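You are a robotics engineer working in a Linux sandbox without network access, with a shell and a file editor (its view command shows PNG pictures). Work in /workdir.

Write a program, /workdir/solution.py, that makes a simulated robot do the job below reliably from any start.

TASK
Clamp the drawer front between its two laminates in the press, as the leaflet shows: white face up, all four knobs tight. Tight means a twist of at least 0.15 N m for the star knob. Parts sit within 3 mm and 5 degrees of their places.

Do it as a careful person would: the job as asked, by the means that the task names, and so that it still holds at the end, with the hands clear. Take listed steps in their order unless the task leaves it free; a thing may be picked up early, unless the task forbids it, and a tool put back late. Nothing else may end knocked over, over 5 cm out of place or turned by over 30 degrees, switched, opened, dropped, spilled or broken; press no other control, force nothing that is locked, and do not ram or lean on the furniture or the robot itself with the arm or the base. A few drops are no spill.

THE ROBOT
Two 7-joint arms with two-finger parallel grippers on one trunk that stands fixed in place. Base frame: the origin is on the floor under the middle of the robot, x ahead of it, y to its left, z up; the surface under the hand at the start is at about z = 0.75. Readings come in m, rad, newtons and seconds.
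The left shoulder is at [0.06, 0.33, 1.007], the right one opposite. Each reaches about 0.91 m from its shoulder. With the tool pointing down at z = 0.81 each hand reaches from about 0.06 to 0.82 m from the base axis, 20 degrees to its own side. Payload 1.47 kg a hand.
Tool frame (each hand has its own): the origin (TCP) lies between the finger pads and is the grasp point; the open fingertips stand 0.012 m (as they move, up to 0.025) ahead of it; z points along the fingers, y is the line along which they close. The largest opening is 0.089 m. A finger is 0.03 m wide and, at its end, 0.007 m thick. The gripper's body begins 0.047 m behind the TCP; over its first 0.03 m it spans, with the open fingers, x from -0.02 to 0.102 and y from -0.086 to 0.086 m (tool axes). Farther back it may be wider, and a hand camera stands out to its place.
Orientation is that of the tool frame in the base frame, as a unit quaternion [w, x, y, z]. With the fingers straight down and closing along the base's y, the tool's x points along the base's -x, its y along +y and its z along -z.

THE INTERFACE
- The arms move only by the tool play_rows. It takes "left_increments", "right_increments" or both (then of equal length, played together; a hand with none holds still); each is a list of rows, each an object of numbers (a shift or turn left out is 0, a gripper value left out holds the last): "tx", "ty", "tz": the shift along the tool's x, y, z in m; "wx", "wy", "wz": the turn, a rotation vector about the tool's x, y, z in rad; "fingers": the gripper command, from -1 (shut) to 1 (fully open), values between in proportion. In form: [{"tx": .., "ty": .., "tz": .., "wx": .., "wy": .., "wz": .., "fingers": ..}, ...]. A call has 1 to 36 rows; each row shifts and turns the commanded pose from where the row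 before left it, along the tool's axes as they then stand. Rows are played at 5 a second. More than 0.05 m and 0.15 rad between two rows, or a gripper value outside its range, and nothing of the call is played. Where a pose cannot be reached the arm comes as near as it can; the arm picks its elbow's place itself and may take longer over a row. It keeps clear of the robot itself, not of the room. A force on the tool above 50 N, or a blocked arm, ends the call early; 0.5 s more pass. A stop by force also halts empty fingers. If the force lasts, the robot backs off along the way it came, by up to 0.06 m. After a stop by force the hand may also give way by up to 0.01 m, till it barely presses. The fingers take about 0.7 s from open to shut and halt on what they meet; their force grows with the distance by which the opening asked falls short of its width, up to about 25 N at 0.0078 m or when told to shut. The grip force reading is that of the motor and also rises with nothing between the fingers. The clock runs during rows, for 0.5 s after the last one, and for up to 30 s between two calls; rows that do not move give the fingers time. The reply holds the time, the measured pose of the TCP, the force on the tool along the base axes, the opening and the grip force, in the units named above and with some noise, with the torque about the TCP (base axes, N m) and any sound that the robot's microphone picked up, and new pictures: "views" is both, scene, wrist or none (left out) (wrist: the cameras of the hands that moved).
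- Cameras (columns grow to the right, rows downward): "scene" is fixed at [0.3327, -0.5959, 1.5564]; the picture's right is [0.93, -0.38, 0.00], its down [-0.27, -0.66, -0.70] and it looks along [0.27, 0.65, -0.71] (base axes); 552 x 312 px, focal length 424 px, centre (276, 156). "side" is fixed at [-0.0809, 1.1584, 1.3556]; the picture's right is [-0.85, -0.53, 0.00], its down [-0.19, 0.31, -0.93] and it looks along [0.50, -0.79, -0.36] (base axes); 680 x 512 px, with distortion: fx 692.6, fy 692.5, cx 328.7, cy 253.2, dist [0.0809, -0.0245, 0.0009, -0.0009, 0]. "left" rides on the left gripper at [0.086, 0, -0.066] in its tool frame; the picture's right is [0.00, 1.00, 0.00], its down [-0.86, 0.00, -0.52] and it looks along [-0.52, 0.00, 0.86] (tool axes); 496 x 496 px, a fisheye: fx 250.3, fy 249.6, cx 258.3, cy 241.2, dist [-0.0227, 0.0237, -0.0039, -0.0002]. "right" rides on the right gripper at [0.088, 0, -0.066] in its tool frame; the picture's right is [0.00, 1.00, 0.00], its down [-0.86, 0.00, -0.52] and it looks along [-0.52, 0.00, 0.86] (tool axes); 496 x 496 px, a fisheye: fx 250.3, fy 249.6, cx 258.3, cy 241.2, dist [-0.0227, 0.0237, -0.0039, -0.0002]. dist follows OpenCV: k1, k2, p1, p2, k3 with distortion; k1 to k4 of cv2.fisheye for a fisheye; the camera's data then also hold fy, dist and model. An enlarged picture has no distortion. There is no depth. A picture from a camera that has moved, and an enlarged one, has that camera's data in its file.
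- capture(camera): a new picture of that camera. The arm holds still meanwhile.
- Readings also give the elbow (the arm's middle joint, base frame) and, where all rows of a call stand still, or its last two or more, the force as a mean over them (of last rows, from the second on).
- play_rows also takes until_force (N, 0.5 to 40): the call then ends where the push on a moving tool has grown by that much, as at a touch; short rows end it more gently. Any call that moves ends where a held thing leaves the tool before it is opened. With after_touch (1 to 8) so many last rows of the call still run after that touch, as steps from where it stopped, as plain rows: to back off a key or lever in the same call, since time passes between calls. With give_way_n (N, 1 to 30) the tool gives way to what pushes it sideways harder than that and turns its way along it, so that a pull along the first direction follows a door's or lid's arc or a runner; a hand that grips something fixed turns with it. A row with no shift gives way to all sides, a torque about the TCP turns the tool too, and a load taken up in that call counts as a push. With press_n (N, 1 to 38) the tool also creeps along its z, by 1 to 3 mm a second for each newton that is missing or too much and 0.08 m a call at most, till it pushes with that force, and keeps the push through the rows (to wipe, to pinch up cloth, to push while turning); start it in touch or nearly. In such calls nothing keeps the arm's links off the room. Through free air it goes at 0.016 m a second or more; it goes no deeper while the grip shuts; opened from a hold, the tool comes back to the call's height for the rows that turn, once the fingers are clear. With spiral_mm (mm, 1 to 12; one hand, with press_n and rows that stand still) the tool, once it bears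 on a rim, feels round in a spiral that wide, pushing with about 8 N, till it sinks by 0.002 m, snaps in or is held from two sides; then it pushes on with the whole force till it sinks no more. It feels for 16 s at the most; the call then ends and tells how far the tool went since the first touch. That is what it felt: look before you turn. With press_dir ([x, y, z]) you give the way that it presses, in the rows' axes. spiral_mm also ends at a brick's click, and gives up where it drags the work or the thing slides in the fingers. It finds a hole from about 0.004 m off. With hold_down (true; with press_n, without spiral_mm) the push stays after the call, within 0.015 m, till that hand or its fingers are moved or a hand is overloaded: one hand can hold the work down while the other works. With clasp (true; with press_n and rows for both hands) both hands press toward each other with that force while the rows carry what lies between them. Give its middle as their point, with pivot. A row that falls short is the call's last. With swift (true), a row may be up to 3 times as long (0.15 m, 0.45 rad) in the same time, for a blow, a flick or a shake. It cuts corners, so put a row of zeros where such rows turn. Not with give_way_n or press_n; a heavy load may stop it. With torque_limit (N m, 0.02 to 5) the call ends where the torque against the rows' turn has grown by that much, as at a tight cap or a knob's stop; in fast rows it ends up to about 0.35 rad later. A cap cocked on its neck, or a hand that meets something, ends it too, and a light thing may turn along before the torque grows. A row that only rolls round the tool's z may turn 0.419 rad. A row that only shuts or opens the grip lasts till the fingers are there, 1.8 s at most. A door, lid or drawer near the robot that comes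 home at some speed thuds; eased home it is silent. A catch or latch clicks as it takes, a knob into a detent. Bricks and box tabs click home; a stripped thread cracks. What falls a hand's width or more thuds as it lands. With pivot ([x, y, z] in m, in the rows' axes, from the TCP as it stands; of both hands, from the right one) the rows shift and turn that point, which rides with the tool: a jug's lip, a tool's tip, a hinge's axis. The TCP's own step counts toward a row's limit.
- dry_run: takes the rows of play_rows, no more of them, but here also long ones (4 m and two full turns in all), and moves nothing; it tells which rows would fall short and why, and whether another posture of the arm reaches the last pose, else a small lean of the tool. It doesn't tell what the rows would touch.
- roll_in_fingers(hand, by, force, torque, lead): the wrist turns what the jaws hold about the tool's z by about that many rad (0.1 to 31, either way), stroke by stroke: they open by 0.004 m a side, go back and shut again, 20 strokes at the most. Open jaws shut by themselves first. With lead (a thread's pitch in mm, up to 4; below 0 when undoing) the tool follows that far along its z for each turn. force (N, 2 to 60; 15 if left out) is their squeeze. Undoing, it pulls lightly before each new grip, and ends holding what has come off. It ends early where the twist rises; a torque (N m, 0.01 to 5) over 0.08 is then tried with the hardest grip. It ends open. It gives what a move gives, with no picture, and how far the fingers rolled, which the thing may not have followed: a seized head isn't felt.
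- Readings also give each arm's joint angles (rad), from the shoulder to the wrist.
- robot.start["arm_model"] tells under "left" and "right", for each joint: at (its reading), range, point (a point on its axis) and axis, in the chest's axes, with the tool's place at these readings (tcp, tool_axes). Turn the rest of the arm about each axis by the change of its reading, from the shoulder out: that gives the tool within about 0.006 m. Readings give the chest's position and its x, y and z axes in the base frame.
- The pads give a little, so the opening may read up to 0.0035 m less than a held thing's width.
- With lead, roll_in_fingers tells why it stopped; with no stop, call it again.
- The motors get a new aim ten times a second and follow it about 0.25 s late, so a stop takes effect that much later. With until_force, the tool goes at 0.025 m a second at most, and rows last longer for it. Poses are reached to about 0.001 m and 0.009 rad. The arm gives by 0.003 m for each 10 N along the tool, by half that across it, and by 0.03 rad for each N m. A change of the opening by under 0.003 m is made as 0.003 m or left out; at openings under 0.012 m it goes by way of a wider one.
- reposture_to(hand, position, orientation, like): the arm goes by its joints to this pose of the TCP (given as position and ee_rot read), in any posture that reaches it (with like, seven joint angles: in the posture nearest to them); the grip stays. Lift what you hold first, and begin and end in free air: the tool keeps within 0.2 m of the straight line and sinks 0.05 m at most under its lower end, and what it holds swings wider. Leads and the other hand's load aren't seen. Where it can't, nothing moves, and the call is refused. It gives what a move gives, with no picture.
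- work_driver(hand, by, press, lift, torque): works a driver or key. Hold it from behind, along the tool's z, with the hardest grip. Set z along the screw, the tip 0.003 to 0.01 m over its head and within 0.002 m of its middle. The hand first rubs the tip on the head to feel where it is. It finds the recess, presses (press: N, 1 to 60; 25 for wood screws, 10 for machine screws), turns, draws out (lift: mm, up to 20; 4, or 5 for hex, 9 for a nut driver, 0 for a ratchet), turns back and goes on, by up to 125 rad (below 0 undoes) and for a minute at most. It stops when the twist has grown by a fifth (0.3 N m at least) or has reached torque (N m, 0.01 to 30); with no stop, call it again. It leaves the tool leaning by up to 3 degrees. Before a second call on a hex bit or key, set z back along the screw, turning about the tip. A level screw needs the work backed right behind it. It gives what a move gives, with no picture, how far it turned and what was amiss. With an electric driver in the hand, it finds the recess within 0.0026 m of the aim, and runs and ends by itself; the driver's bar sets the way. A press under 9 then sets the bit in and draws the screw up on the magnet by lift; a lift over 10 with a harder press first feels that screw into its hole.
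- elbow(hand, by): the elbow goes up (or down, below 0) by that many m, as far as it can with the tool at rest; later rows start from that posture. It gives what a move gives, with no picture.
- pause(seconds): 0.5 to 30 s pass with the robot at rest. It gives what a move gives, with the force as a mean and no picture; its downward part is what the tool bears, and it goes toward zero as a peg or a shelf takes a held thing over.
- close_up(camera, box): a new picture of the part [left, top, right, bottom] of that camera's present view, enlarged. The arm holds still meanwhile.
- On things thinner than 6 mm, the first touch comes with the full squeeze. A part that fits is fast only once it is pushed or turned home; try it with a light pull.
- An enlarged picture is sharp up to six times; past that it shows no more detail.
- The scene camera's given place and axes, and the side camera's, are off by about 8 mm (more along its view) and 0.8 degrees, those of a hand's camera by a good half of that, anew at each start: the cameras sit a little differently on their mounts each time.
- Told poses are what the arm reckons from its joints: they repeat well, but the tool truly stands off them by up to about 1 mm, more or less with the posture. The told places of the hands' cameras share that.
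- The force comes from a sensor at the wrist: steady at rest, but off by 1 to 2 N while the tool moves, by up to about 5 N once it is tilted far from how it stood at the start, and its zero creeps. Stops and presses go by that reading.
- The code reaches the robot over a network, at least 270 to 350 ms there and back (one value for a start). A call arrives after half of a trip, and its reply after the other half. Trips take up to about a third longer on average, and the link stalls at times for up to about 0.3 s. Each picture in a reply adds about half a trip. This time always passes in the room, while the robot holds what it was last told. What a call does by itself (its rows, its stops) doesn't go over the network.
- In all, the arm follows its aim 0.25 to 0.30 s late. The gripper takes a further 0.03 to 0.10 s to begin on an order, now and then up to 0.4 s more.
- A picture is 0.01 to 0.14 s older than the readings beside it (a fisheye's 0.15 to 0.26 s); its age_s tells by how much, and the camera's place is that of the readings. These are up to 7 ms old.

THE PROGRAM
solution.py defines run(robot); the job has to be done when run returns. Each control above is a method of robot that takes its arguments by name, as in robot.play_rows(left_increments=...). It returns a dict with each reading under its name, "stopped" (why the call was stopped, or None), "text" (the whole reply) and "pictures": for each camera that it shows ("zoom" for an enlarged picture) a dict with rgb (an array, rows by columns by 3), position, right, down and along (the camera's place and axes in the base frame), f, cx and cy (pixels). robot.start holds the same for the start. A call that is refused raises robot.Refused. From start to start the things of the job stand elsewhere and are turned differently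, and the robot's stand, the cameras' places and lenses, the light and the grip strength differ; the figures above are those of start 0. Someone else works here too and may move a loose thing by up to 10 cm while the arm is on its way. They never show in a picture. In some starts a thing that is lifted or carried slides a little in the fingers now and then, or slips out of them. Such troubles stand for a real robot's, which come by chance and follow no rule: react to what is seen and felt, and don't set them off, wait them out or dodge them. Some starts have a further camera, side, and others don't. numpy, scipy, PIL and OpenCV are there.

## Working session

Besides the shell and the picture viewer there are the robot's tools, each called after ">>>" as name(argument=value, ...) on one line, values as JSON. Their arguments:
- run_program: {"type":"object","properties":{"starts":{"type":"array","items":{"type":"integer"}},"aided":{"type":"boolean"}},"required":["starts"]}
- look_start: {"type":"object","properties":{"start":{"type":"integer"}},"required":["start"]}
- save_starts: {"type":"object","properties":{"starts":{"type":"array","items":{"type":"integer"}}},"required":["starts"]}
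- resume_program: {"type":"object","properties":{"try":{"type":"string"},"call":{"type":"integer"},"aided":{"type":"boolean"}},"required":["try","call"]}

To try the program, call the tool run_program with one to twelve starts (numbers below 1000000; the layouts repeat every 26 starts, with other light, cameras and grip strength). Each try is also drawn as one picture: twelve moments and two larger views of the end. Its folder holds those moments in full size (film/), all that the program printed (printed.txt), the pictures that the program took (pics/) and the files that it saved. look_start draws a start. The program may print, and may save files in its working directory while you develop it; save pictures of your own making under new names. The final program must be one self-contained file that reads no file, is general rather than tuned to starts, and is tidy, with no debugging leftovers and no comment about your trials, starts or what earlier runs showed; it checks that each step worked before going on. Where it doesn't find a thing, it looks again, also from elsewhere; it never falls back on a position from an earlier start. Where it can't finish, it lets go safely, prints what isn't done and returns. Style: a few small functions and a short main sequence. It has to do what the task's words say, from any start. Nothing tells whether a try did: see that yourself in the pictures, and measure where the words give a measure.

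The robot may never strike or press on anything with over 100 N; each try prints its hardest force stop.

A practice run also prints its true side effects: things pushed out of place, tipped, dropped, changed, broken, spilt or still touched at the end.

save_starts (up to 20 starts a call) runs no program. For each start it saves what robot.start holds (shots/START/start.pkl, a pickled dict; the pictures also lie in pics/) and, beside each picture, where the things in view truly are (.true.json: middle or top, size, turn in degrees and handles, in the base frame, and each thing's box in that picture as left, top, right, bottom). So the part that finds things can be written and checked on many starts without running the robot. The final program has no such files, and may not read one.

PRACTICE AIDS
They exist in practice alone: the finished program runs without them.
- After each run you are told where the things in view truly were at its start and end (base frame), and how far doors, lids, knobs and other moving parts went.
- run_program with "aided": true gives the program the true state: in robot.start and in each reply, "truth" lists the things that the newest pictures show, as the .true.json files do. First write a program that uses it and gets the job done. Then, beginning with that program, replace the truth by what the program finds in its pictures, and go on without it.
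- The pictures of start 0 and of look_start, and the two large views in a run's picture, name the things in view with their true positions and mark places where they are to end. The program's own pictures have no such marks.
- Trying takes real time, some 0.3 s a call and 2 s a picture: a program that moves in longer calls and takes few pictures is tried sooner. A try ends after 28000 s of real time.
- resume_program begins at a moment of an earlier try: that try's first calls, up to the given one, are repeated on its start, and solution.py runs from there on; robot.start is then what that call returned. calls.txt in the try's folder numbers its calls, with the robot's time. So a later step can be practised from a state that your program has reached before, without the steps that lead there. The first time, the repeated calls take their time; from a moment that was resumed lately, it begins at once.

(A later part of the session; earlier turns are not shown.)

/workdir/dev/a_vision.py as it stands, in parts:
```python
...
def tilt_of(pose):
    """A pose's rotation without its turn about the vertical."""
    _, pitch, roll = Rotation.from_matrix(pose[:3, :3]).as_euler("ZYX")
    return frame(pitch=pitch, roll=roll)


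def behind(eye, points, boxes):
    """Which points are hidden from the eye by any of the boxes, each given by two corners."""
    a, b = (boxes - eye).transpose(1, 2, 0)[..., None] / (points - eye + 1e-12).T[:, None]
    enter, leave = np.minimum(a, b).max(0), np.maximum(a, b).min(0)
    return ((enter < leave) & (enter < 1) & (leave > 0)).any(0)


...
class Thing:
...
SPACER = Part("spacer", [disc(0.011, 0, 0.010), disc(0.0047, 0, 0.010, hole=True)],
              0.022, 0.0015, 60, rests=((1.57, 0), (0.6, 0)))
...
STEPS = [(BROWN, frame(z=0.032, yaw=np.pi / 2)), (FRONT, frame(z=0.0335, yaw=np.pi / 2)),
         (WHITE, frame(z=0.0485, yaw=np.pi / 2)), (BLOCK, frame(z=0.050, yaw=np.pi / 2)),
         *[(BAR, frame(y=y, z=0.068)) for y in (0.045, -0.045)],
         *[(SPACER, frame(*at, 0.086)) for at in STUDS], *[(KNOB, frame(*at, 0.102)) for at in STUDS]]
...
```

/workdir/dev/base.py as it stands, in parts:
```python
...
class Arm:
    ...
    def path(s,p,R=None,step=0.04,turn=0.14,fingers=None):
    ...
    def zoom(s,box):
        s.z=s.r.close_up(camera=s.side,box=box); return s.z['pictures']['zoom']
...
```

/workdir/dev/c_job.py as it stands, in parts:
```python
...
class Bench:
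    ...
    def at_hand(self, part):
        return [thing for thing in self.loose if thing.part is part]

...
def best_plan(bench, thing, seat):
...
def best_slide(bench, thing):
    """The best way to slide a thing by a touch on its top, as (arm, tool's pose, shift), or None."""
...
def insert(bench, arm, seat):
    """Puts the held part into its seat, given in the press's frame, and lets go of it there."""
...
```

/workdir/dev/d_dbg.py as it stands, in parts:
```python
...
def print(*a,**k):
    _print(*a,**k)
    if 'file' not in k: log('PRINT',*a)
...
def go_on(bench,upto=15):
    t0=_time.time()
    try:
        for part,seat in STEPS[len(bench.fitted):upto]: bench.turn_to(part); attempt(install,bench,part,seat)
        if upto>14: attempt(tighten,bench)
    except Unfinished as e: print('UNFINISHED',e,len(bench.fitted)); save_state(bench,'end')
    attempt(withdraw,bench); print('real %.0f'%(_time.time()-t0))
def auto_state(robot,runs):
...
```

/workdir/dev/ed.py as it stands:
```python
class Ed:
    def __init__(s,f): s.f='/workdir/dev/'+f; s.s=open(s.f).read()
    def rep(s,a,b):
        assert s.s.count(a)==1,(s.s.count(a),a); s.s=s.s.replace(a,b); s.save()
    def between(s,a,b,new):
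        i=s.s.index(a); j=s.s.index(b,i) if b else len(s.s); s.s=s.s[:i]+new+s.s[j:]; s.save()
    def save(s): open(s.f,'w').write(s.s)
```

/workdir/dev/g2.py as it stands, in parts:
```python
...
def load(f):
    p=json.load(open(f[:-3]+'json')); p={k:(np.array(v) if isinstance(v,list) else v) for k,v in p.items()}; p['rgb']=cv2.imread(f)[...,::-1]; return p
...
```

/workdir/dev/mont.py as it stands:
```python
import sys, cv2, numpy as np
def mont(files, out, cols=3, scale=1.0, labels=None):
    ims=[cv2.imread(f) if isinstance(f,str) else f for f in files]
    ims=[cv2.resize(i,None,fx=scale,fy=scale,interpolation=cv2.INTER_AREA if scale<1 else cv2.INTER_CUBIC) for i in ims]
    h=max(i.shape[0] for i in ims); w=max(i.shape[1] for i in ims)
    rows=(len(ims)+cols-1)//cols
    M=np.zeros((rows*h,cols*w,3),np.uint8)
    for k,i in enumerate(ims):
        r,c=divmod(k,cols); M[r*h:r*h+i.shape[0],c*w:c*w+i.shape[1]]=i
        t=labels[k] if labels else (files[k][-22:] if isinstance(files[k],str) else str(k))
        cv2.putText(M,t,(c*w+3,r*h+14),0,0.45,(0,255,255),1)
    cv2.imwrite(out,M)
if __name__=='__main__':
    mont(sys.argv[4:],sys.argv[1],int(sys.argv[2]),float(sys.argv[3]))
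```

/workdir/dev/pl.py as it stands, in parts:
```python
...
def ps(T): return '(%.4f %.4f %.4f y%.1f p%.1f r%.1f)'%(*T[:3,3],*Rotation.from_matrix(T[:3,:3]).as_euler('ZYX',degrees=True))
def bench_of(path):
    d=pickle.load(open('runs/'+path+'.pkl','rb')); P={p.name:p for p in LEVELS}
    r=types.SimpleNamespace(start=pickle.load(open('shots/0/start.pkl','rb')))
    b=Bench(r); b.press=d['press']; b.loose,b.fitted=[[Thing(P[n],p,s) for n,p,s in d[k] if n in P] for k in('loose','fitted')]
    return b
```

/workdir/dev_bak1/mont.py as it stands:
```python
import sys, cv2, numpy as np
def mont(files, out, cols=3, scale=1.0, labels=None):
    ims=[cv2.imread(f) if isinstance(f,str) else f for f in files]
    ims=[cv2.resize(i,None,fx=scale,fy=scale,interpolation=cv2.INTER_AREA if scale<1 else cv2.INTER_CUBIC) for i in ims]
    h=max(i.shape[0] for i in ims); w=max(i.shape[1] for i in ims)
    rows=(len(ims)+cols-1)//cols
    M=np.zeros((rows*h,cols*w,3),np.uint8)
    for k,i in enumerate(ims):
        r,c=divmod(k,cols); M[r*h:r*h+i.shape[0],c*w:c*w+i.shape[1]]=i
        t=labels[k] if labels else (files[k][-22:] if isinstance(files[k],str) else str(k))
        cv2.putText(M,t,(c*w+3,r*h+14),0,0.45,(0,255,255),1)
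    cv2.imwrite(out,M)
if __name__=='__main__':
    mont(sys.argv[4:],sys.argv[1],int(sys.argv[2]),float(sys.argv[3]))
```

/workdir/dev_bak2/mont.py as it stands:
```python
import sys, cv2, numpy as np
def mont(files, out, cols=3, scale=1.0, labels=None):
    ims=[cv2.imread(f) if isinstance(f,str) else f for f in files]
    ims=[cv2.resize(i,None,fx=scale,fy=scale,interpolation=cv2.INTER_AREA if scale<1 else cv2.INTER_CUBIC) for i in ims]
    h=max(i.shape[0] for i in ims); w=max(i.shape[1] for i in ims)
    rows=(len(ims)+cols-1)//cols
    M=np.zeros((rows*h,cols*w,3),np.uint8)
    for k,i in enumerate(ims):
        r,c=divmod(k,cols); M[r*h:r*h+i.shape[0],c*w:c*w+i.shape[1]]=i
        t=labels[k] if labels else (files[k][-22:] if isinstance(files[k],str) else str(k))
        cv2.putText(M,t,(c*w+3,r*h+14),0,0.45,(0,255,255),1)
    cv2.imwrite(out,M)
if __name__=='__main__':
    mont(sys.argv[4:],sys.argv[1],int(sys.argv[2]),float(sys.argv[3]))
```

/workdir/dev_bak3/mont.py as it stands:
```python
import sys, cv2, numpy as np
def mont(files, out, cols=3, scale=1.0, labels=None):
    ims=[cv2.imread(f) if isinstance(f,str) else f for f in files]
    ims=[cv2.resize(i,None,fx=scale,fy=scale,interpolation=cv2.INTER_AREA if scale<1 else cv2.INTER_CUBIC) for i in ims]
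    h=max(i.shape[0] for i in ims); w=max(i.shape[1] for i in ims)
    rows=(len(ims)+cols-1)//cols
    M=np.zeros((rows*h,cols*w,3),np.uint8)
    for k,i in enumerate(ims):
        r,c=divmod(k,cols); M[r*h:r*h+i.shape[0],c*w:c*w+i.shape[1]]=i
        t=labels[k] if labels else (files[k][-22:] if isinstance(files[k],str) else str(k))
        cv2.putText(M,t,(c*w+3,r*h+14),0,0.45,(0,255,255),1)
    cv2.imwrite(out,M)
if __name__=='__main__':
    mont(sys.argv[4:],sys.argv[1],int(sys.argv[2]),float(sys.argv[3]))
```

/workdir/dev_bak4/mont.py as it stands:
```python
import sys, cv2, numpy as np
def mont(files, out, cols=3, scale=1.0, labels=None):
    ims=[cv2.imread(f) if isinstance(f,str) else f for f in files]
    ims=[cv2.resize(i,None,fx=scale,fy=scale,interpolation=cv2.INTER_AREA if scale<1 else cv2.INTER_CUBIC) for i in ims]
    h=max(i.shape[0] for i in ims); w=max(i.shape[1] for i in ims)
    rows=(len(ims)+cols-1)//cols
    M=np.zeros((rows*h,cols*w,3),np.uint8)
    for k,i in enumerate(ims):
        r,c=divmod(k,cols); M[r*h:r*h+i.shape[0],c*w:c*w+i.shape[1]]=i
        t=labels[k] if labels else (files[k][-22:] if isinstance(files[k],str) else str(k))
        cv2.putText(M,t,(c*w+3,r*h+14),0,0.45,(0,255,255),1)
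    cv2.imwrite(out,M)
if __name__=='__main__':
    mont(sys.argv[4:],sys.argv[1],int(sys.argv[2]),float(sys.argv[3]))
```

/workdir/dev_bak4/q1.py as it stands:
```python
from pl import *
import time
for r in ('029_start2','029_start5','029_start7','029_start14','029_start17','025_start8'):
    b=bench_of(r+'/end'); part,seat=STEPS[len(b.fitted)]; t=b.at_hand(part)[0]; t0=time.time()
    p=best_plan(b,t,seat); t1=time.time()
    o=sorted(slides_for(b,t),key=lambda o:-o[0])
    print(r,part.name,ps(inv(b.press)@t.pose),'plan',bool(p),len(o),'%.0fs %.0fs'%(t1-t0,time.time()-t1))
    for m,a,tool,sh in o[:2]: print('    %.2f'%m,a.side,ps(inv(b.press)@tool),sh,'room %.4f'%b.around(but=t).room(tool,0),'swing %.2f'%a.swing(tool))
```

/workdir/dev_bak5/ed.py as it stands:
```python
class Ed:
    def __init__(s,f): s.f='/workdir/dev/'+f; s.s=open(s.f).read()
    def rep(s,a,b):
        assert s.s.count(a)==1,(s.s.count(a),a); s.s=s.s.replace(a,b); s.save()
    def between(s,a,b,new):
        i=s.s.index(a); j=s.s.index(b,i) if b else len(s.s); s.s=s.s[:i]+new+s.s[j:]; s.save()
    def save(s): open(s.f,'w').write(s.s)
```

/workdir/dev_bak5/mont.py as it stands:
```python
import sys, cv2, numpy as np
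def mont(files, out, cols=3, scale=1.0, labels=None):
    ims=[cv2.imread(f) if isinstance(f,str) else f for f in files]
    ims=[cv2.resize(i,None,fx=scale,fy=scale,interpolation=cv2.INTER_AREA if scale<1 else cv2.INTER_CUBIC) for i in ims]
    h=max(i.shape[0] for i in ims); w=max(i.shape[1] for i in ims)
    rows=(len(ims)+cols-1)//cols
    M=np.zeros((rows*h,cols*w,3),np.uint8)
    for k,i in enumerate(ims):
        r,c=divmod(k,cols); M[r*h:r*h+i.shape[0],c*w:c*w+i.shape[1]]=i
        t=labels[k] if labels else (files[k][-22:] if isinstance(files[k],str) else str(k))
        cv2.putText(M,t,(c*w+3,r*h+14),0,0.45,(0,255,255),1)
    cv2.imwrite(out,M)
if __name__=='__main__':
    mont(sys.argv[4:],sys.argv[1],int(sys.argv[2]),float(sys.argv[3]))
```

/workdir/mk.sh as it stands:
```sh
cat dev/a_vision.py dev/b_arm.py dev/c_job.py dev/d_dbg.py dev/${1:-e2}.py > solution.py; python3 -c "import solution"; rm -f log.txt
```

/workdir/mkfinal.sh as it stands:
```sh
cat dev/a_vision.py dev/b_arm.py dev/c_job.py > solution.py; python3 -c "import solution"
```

```bash
cd /workdir; cat > dev/n1.py <<'E'
import json,glob,sys,numpy as np
for run in sys.argv[1:]:
    calls={int(l.split()[0]):float(l.split()[1]) for l in open(f'runs/{run}/calls.txt') if l[:1].isdigit()}
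    print('==',run)
    for f in sorted(glob.glob(f'runs/{run}/pics/*zoom.json')):
        d=json.load(open(f)); n=int(f.split('/')[-1][:3])
        ray=np.array(d['along'])+np.array(d['right'])*(248-d['cx'])/d['f']+np.array(d['down'])*(248-d['cy'])/d['f']
        p=np.array(d['position']); q=p+ray*(0.773-p[2])/ray[2]
        if n>130 and n<330: print(n,calls.get(n),'z%.3f'%p[2],q[:2].round(3),int(d['f']),end=' | ')
    print()
E
python3 dev/n1.py 037_start150
```

```text
== 037_start150
134 322.1 z0.924 [0.62  0.355] 357 | 139 332.4 z0.986 [0.578 0.183] 293 | 140 335.6 z0.986 [0.585 0.109] 391 | 147 347.2 z0.944 [0.588 0.113] 409 | 149 350.5 z0.918 [0.624 0.442] 370 | 157 367.9 z0.979 [0.58  0.167] 309 | 158 369.3 z0.979 [0.587 0.112] 374 | 166 385.7 z0.958 [0.589 0.114] 437 | 169 392.7 z0.924 [ 0.617 -0.051] 352 | 176 405.6 z0.987 [0.576 0.185] 289 | 177 406.8 z0.987 [0.588 0.11 ] 395 | 185 420.5 z0.964 [0.589 0.122] 412 | 190 434.1 z0.950 [ 0.785 -0.226] 482 | 198 449.1 z1.023 [0.541 0.168] 392 | 199 449.3 z1.023 [0.567 0.096] 431 | 207 469.8 z1.014 [0.578 0.166] 557 | 210 475.2 z0.919 [ 0.616 -0.113] 463 | 215 485.4 z0.992 [0.507 0.082] 414 | 216 487.4 z0.992 [0.578 0.147] 365 | 222 500.1 z0.985 [0.57  0.078] 549 | 224 505.6 z0.917 [ 0.713 -0.13 ] 1069 | 231 517.9 z0.998 [0.459 0.084] 1176 | 232 521.2 z0.998 [0.503 0.123] 1850 | 237 529.2 z0.999 [0.512 0.133] 1615 | 240 533.8 z0.917 [ 0.488 -0.246] 1092 | 246 544.5 z0.998 [ 0.453 -0.014] 1206 | 247 547.7 z0.998 [0.499 0.029] 1850 | 252 557.7 z1.002 [0.511 0.04 ] 1668 | 255 567.3 z0.946 [ 0.657 -0.21 ] 1170 | 260 574.4 z1.030 [0.597 0.123] 1252 | 261 576.1 z1.030 [0.617 0.141] 1850 | 267 590.8 z1.032 [0.624 0.146] 1818 | 271 602.0 z0.935 [ 0.606 -0.193] 1145 | 279 613.7 z1.038 [ 0.65  -0.173] 311 | 283 619.1 z1.028 [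 0.552 -0.225] 1850 | 285 624.4 z1.028 [ 0.556 -0.232] 1850 | 288 629.8 z1.028 [ 0.55  -0.236] 1850 | 293 637.3 z0.935 [ 0.554 -0.228] 1143 | 298 651.3 z1.019 [0.558 0.03 ] 1252 | 299 651.6 z1.019 [0.601 0.052] 1850 | 305 667.3 z1.018 [0.61  0.056] 1758 | 310 676.5 z0.938 [0.716 0.01 ] 943 | 315 684.3 z1.023 [0.432 0.181] 926 | 316 686.3 z1.023 [0.496 0.166] 1850 | 322 698.0 z1.040 [0.489 0.168] 1340 | 327 709.0 z0.940 [0.717 0.076] 937 | 
```

```bash
cd /workdir; python3 - <<'E'
import json,glob,numpy as np,cv2,sys
sys.path.insert(0,'dev')
from mont import mont
ims=[];lab=[]
for s in (141,145,147,150):
    run=f'037_start{s}'; L=[]
    for f in sorted(glob.glob(f'runs/{run}/pics/*zoom.json')):
        d=json.load(open(f)); n=int(f.split('/')[-1][:3])
        ray=np.array(d['along'])+np.array(d['right'])*(248-d['cx'])/d['f']+np.array(d['down'])*(248-d['cy'])/d['f']
        p=np.array(d['position']); L.append((n,p,p+ray*(0.773-p[2])/ray[2],d))
    for i,(a,b) in enumerate(zip(L,L[1:])):
        if a[1][2]<0.96 and a[3]['f']>900 and b[3]['f']<450 and 7<=b[0]-a[0]:
            print(s,a[0],b[0],a[2][:2].round(3),'->',L[i+2][2][:2].round(3),L[i+2][3]['f'])
            if a[3]['f']>1000:
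                im=cv2.imread(f'runs/{run}/pics/{b[0]:03d}_zoom.png'); d=b[3]; q=a[2]-b[1]; z=q@d['along']
                cv2.circle(im,(int(q@d['right']/z*d['f']+d['cx']),int(q@d['down']/z*d['f']+d['cy'])),16,(0,0,255),1); ims.append(im); lab.append(f'{s}:{b[0]}')
mont(ims,'v/m.png',4,0.7,lab)
E
```

```text
141 266 275 [ 0.784 -0.091] -> [ 0.709 -0.017] 1850.3
145 253 261 [ 0.746 -0.217] -> [ 0.802 -0.213] 1850.3
145 323 333 [ 0.457 -0.189] -> [ 0.509 -0.115] 1850.3
147 357 367 [ 0.617 -0.343] -> [ 0.674 -0.324] 1850.3
147 397 409 [ 0.459 -0.278] -> [ 0.422 -0.111] 1850.3
150 271 279 [ 0.606 -0.193] -> [ 0.552 -0.225] 1850.3
```

View /workdir/v/m.png

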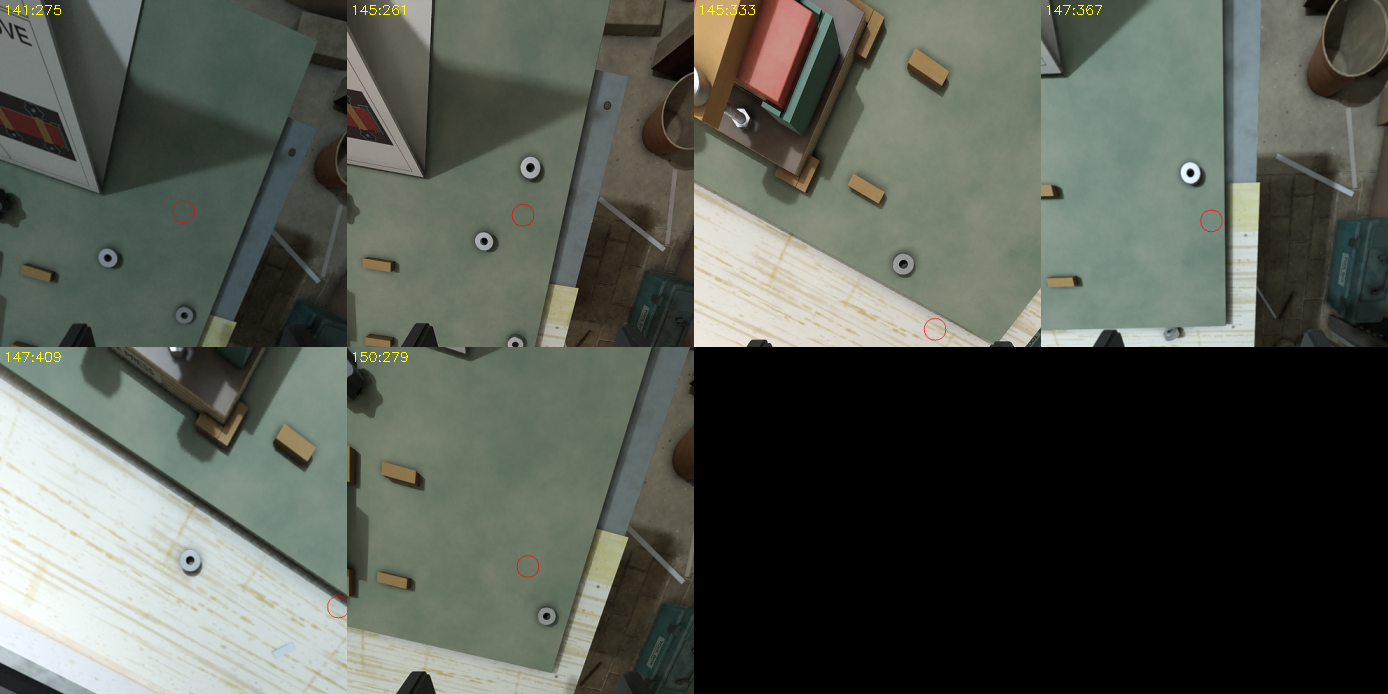

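```bash
cd /workdir; python3 - <<'E'
import sys; sys.path.insert(0,'dev')
from ed import Ed
e=Ed('a_vision.py')
e.between("def tilt_of(pose):","def behind(","")
E
sh mk.sh e10
```

```text
(no output)
```

>>> resume_program(try="032_start1", call=388, aided=true)

```text
start 1: the program crashed; ended at 917 s after 0 calls; force stops 7, the hardest at 100 N; side effects: none; picture: runs/038_start1/film.png
truly, at the start (base frame, m): brown backing laminate middle [0.605, 0.225, 0.779], turned 0.0 degrees; plywood drawer front middle [0.605, 0.311, 0.785], turned 0.0 degrees; white face laminate middle [0.605, 0.397, 0.779], turned 0.0 degrees; red pressing block middle [0.605, -0.095, 0.787], turned 0.0 degrees; clamping bar middle [0.692, -0.165, 0.777], turned -173.0 degrees; clamping bar middle [0.605, -0.221, 0.777], turned 0.0 degrees; steel spacer middle [0.479, -0.222, 0.773], turned 2.0 degrees; steel spacer middle [0.64, -0.266, 0.773], turned 123.0 degrees; steel spacer middle [0.8, -0.197, 0.773], turned -157.0 degrees; steel spacer middle [0.679, -0.336, 0.755], turned -22.0 degrees; star knob middle [0.725, 0.17, 0.779], turned -90.0 degrees; star knob middle [0.725, 0.1, 0.779], turned -90.0 degrees; star knob middle [0.725, 0.03, 0.779], turned -90.0 degrees; star knob middle [0.725, -0.04, 0.779], turned -90.0 degrees; laminate chip middle [0.39, -0.215, 0.751], turned -30.0 degrees; laminate press middle [0.595, 0.065, 0.823], turned -90.0 degrees
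truly, at the end (base frame, m): 
truly, parts that move: grinder pad turns from 0 (shut) to 360 (open) degrees: 0 at the start, 0 to 0 on the way, 0 at the end
Traceback (most recent call last):
  File "solution.py", line 1504, in run
    go_on(b,len(b.fitted)+1)
                ^^^^^^^^
AttributeError: 'NoneType' object has no attribute 'fitted'
```

```bash
cd /workdir; ls runs/038_start1 | head; grep -n '!!' runs/032_start1/log.txt | cut -c1-230; paste <(cut -d' ' -f1,2,4- runs/032_start1/calls.txt) <(cut -d' ' -f2,4- runs/038_start1/calls.txt) | awk '{d=$2-$4; if (d-p>0.25||p-d>0.25) print $0, d; p=d}' | head -20; grep -c . runs/038_start1/calls.txt; grep -v -E "s (play_rows|close_up|reposture_to|capture)$" runs/038_start1/calls.txt | head
```

```text
calls.txt
film
film.png
log.txt
printed.txt
solution.py
55:   !! t282 left (0.5942 0.0643 0.8503 y-90.3 p-0.2 r-180.0) 0.0467 {} injected drop
75:   !! t350 right (0.5890 0.1101 0.9245 y-0.2 p0.2 r179.9) 0.0128 {} injected drop
89:   !! t470 right (0.5073 0.0806 0.9180 y13.2 p23.1 r177.6) 0.0179 {'right hand out of reach, approached as far as the arm can': 'row 7 (row 7: the arm is stretched; short by 0.005 m and 0.052 rad)'} None
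90:   !! t471 right (0.5032 0.0821 0.9150 y16.6 p23.2 r177.5) 0.0179 {'right hand out of reach, approached as far as the arm can': 'row 1 (row 1: the arm is stretched; short by 0.005 m and 0.07 rad)'} None
91:   !! t472 right (0.4996 0.0832 0.9121 y20.5 p23.4 r177.6) 0.0179 {'right hand out of reach, approached as far as the arm can': 'row 1 (row 1: the arm is stretched; short by 0.005 m and 0.07 rad)'} None
92:   !! t473 right (0.4967 0.0845 0.9094 y23.7 p23.6 r177.5) 0.0179 {'right hand out of reach, approached as far as the arm can': 'row 1 (row 1: the arm is stretched; short by 0.005 m and 0.07 rad)'} None
93:   !! t474 right (0.4933 0.0869 0.9046 y27.7 p23.8 r177.6) 0.0179 {'right hand out of reach, approached as far as the arm can': 'row 1 (row 1: the arm is stretched; short by 0.005 m and 0.07 rad)'} None
94:   !! t476 right (0.4872 0.0903 0.8985 y34.5 p24.3 r177.7) 0.0179 {'right hand out of reach, approached as far as the arm can': 'row 2 (row 2: the arm is stretched; short by 0.009 m and 0.122 rad)'} None
140:   !! t719 right (0.5449 0.1100 0.9126 y45.0 p-22.1 r-179.9) 0.0128 {} injected drop
151:   !! t775 right (0.5466 0.0191 0.9340 y30.3 p0.2 r-179.9) 0.0128 {} injected drop
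176:   !! t932 left (0.6339 0.1121 0.8793 y-15.3 p-1.2 r-179.8) 0.0221 {'the left tool went since the first touch': [-0.0027, 0.0008, 0.0005]} stopped in row 5 (left hand): it sank and bears again, or is held from two sides; the c
208 475.6 play_rows	478.8 play_rows -3.2
209 479.8 play_rows	482.3 play_rows -2.5
210 482.8 play_rows	483.5 play_rows -0.7
213 492.3 play_rows	490.3 play_rows 2
224 548.9 play_rows	545.5 play_rows 3.4
226 553.4 play_rows	548.1 play_rows 5.3
228 561.9 play_rows	554.2 play_rows 7.7
230 565.0 reposture_to	559.0 reposture_to 6
246 599.5 play_rows	591.1 play_rows 8.4
248 604.8 play_rows	595.7 play_rows 9.1
250 606.9 play_rows	598.3 play_rows 8.6
251 610.1 play_rows	599.6 play_rows 10.5
252 611.5 play_rows	601.6 play_rows 9.9
253 617.1 play_rows	603.5 play_rows 13.6
255 622.3 play_rows	608.3 play_rows 14
256 623.5 play_rows	609.8 play_rows 13.7
257 625.1 play_rows	610.8 play_rows 14.3
258 631.1 play_rows	611.8 play_rows 19.3
260 636.0 play_rows	617.6 play_rows 18.4
262 640.2 play_rows	619.6 play_rows 20.6
388
```

View /workdir/runs/038_start1/film.png

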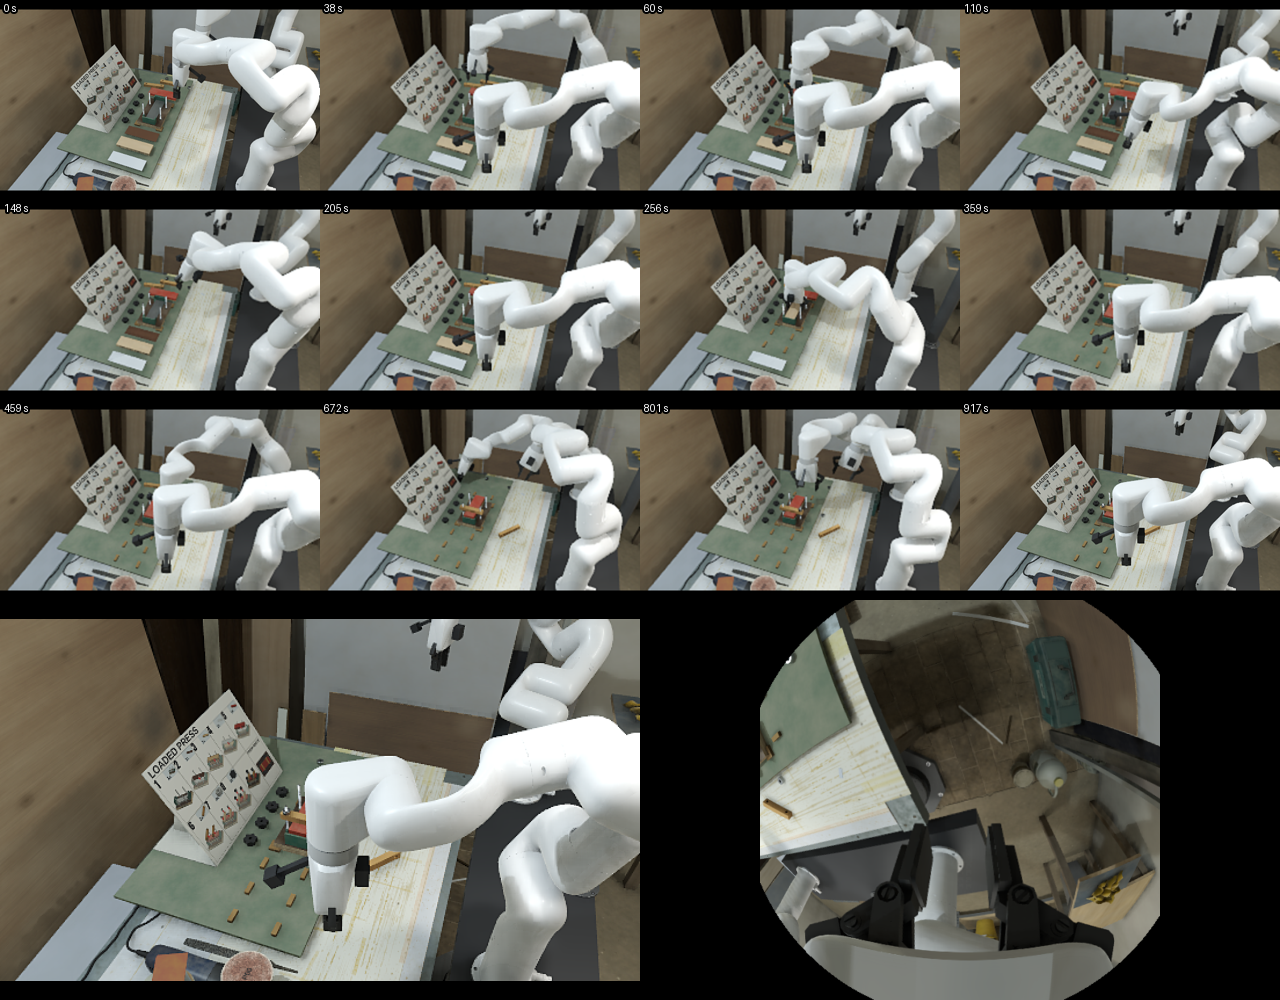

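```bash
cd /workdir; cat dev/q1.py | head -30; tail -2 runs/036_start6/calls.txt; ls runs/036_start6/*.pkl | grep -v /v; cat dev/pl.py
```

```text
from pl import *
import time
for r in sys.argv[1:]:
  b=bench_of(r+'/end'); part,seat=STEPS[len(b.fitted)]
  for t in b.at_hand(part):
    t0=time.time()
    p=best_plan(b,t,seat); t1=time.time()
    if p: continue
    o=best_slide(b,t)
    print(r,part.name,ps(inv(b.press)@t.pose),'%.0fs %.0fs'%(t1-t0,time.time()-t1))
    if o: a,tool,sh=o; print('    ',a.side,ps(inv(b.press)@tool),sh,'room %.4f'%min(b.around(but=t).room(frame(*k*sh)@tool,0) for k in np.linspace(0,1,11)),'swing %.2f'%a.swing(tool))
416 1094.5 s close_up
417 1100.7 s play_rows
runs/036_start6/s7.pkl
import sys,pickle,os,types; sys.path.insert(0,'dev')
src=''.join(open('dev/'+f).read() for f in('a_vision.py','b_arm.py','c_job.py')); exec(compile(src,'all','exec'))
np.set_printoptions(precision=4,suppress=True,linewidth=200)
def ps(T): return '(%.4f %.4f %.4f y%.1f p%.1f r%.1f)'%(*T[:3,3],*Rotation.from_matrix(T[:3,:3]).as_euler('ZYX',degrees=True))
def bench_of(path):
    d=pickle.load(open('runs/'+path+'.pkl','rb')); P={p.name:p for p in LEVELS}
    r=types.SimpleNamespace(start=pickle.load(open('shots/0/start.pkl','rb')))
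    b=Bench(r); b.press=d['press']; b.loose,b.fitted=[[Thing(P[n],p,s) for n,p,s in d[k] if n in P] for k in('loose','fitted')]
    return b
```

```bash
cd /workdir; cat > dev/q5.py <<'E'
from pl import *
import time
b=bench_of('036_start6/s7')
t=[t for t in b.at_hand(SPACER) if t.pose[2,3]>0.785][0]
b.loose=[x for x in b.loose if x.part is not SPACER or x is t]
b.fitted=[Thing(p,s) for p,s in STEPS[:9]]
part,seat=STEPS[9]
print(ps(inv(b.press)@t.pose))
p=best_plan(b,t,seat)
if p: print(p.arm.side,ps(inv(b.press)@t.pose@p.grasp),p.direct,p.roomy,p.merit)
else:
    o=best_slide(b,t); print(o and (o[0].side,ps(inv(b.press)@o[1]),o[2]))
E
OMP_NUM_THREADS=1 python3 dev/q5.py
```

```text
(-0.0610 -0.0272 0.0230 y140.0 p0.0 r0.0)
('right', '(-0.0610 -0.0092 0.0575 y90.0 p0.0 r180.0)', array([-0.0246,  0.0044,  0.    ]))
```

```bash
cd /workdir; cat > dev/e10.py <<'E'
def run(robot):
    b=auto_state(robot,['036_start6:417'])
    if b is None: return print('replay out of step')
    go_on(b,10)
E
sh mk.sh e10
```

```text
(no output)
```

>>> resume_program(try="036_start6", call=417, aided=true)

```text
start 6: the program ran to its end; ended at 1300 s after 90 calls; force stops 0; side effects: none; picture: runs/039_start6/film.png
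truly, at the start (base frame, m): brown backing laminate middle [0.605, 0.275, 0.779], turned 0.0 degrees; plywood drawer front middle [0.605, 0.361, 0.785], turned 0.0 degrees; white face laminate middle [0.605, 0.447, 0.779], turned 0.0 degrees; red pressing block middle [0.605, -0.045, 0.787], turned 0.0 degrees; clamping bar middle [0.605, -0.117, 0.777], turned 0.0 degrees; clamping bar middle [0.605, -0.171, 0.777], turned 0.0 degrees; steel spacer middle [0.54, -0.27, 0.755], turned -36.0 degrees; steel spacer middle [0.739, -0.273, 0.76], turned -9.0 degrees; steel spacer middle [0.68, -0.23, 0.773], turned 111.0 degrees; steel spacer middle [0.788, -0.225, 0.773], turned -13.0 degrees; star knob middle [0.725, 0.22, 0.779], turned -90.0 degrees; star knob middle [0.725, 0.15, 0.779], turned -90.0 degrees; star knob middle [0.725, 0.08, 0.779], turned -90.0 degrees; star knob middle [0.714, 0.023, 0.779], turned 2.0 degrees; laminate chip middle [0.39, -0.165, 0.751], turned -30.0 degrees; laminate press middle [0.595, 0.115, 0.823], turned -90.0 degrees
truly, at the end (base frame, m): brown backing laminate middle [0.595, 0.114, 0.801], turned -90.0 degrees; plywood drawer front middle [0.595, 0.115, 0.809], turned -90.0 degrees; white face laminate middle [0.595, 0.115, 0.817], turned -90.0 degrees; red pressing block middle [0.595, 0.115, 0.827], turned -90.0 degrees; clamping bar middle [0.594, 0.07, 0.845], turned 1.0 degrees; clamping bar middle [0.594, 0.16, 0.845], turned 0.0 degrees; steel spacer middle [0.547, 0.159, 0.859], turned -140.0 degrees; steel spacer middle [0.643, 0.07, 0.859], turned -52.0 degrees; steel spacer middle [0.547, 0.07, 0.859], turned 142.0 degrees; steel spacer middle [0.642, 0.159, 0.859], turned 8.0 degrees; star knob middle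 [0.725, 0.22, 0.779], turned -90.0 degrees; star knob middle [0.725, 0.15, 0.779], turned -90.0 degrees; star knob middle [0.725, 0.08, 0.779], turned -90.0 degrees; star knob middle [0.714, 0.023, 0.779], turned 2.0 degrees; used sanding disc middle [0.535, 0.605, 0.851], turned -90.0 degrees; grinder pad middle [0.535, 0.605, 0.844], turned to 0.0 degrees (shut 0.0, open 360.0)
truly, parts that move: grinder pad turns from 0 (shut) to 360 (open) degrees: 0 at the start, 0 to 0 on the way, 0 at the end
Trying again: the spacer isn't in the hand as it was taken.
real 197
```

```bash
cd /workdir; grep -v "unfold\|settle" runs/039_start6/log.txt | cut -c1-230
```

```text
STATE /workdir/runs/036_start6/s7.pkl
PLAN t1101 spacer [-0.048 -0.045  0.086] right (0.5338 0.0878 0.7910 y140.0 p0.0 r0.0) tool (0.5283 0.0973 0.8170 y120.0 p0.0 r180.0) direct True True [-0.011 -0.     0.021]
   det look_again v1 spacer ['0.72(0.5336 0.0882 0.7910 y-0.1 TRUE d[0, 1, 1] yaw 69.0 tilt 0']
   lower pick left -0.8 xy [-0.1 -0.5] [0.2, -0.6, -0.4] 0.0356 
PRINT Trying again: the spacer isn't in the hand as it was taken.
   lower set_down left 11.7 xy [0.2 0.5] [0.5, -0.5, 0.2] 0.0204 stopped in row 10 (right hand): the force on the tool change
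SETDOWN t1134 (0.4266 0.1537 0.8399 y54.9 p0.1 r-179.9)
PLAN t1134 spacer [-0.048 -0.045  0.086] right (0.6803 -0.2300 0.7680 y0.1 p0.0 r0.0) tool (0.6803 -0.2300 0.7945 y15.1 p0.0 r180.0) direct True True [-0.     0.     0.022]
   det look_again v3 spacer ['0.82(0.6798 -0.2301 0.7680 y0.1 TRUE d[0, 0, 0] yaw 111.0 tilt 0']
   lower pick left 0.0 xy [-0.7  0. ] [0.2, 0.1, -0.3] 0.0356 
   in_hand v4 spacer 0.74 [-0.3 -0.7 -0.5 -0.2  0.2  0. ] TRUE d[0, 0, 0] yaw 142.0 tilt 0
   fit sight_press v5 stud 0.59 [ 0.6 -0.5  0.   0.   0.   0. ] (0.5475 0.0695 0.7680 y0.0 p0.0 r0.0) 
   lower seat_by_feel left 1.1 xy [-0.7  0.4] [-0.3, -1.6, 1.7] 0.0216 
   fit confirm v6 spacer 0.86 [ 0.8  0.3 -0.2 -0.1  0.1 -0.1] (0.5474 0.0706 0.8538 y29.9 p0.1 r-0.1) TRUE d[0, 0, 0] yaw 142.0 tilt 0
FITTED 8 spacer t1168
PLAN t1168 spacer [0.048 0.045 0.086] left (0.4198 0.1449 0.7500 y75.0 p0.0 r0.0) tool (0.4198 0.1449 0.7765 y-30.0 p0.0 r180.0) direct True True [0.    0.    0.022]
   det look_again v7 spacer ['0.79(0.4243 0.1532 0.7500 y0.3 pTRUE d[-1, 0, 0] yaw -12.0 tilt 0']
   lower pick left 0.1 xy [-0.5 -1. ] [0.1, 0.3, -0.2] 0.0348 
   in_hand v8 spacer 0.83 [ 0.3  1.5 -0.7 -0.9  0.3 -0. ] TRUE d[-2, 0, 0] yaw 8.0 tilt 0
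   fit sight_press v9 stud 0.53 [-0.  -0.2  0.   0.   0.   0. ] (0.6428 0.1598 0.7680 y0.0 p0.0 r0.0) 
   lower seat_by_feel left 24.9 xy [0.1 0. ] [0.2, 0.3, -0.4] 0.0204 stopped in row 5 (left hand): the force on the tool changed 
   !! t1202 left (0.6437 0.1596 0.8785 y-14.8 p0.9 r179.9) 0.0204 {'the left tool went since the first touch': [-0.0009, 0.0, -0.0253]} stopped in row 5 (left hand): it sank and bears again, or is held from two sides; the commande
   SPIRAL stopped in row 5 (left hand): it sank and bears again, or is held from two sides; the commanded pose is now the measured one ['the left tool went since the first touch: [-0.0009, 0.0, -0.0253]']
   fit confirm v10 spacer 0.88 [-0.9  1.1 -0.1  0.  -0.  -0. ] (0.6417 0.1591 0.8539 y90.0 p-0.0 r0.0) TRUE d[-1, 0, 0] yaw 8.0 tilt 0
FITTED 9 spacer t1204
PLAN t1204 spacer [ 0.048 -0.045  0.086] right (0.7388 -0.2781 0.7605 y164.2 p89.6 r83.4) tool (0.7369 -0.2896 0.7773 y-99.1 p17.2 r180.0) direct False True [-0.011  0.     0.021]
   fit look_again v11 spacer 0.78 [ 0.1  0.6  0.  -0.1  0.   0. ] (0.7382 -0.2779 0.7605 y164.5 p89.6 r83.6) TRUE d[0, 0, 0] yaw -9.0 tilt 90
   lower pick left 0.2 xy [0.1 0.2] [0.3, -0.4, -0.3] 0.036 
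   lower set_down left 2.4 xy [0.5 0.6] [0.5, -0.1, -0.1] 0.0204 stopped in row 12 (right hand): the force on the tool change
SETDOWN t1241 (0.4123 0.2294 0.8354 y-28.9 p-48.8 r180.0)
   search hunt t1252 v12 spacer [0.42  0.225 0.759] ['0.60(0.4214 0.2274 0.7500 y-0.0 p0.0 r0.0)TRUE d[0, -1, 0] yaw -8.0 tilt 0']
   fit verified v13 spacer 0.77 [-0.3  1.1  0.7  1.9  1.5 -0.7] (0.4210 0.2285 0.7507 y-0.7 p1.5 r1.9) TRUE d[0, 0, 1] yaw -8.0 tilt 0
PLAN t1264 spacer [ 0.048 -0.045  0.086] left (0.4210 0.2285 0.7500 y-0.7 p0.0 r0.0) tool (0.4210 0.2285 0.7765 y-0.7 p0.0 r180.0) direct True True [0.    0.    0.022]
   det look_again v16 spacer ['0.66(0.4204 0.2282 0.7500 y0.2 pTRUE d[-1, 0, 0] yaw -8.0 tilt 0']
   lower pick left 0.6 xy [ 0.4 -0.9] [0.2, 0.1, -0.1] 0.0348 
   in_hand v17 spacer 0.81 [-1.   0.  -0.8 -0.  -0.9  0. ] TRUE d[-1, 0, -1] yaw -39.0 tilt 0
   fit sight_press v18 stud 0.56 [ 0.3 -0.1  0.   0.   0.  -0. ] (0.6431 0.0699 0.7680 y0.0 p0.0 r0.0) 
   lower seat_by_feel left 1.6 xy [-0.4  0.1] [-0.2, 0.7, 1.6] 0.0204 
   fit confirm v19 spacer 0.84 [-0.4 -0.3 -0.3  0.   0.  -0.1] (0.6423 0.0699 0.8537 y-30.1 p0.0 r0.0) TRUE d[-1, 0, 0] yaw -52.0 tilt 0
FITTED 10 spacer t1296
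PRINT real 197
```

```bash
cd /workdir; sh mkfinal.sh; diff final_037.py solution.py
```

```text
56,61d55
< def tilt_of(pose):
<     """A pose's rotation without its turn about the vertical."""
<     _, pitch, roll = Rotation.from_matrix(pose[:3, :3]).as_euler("ZYX")
<     return frame(pitch=pitch, roll=roll)
< 
< 
```

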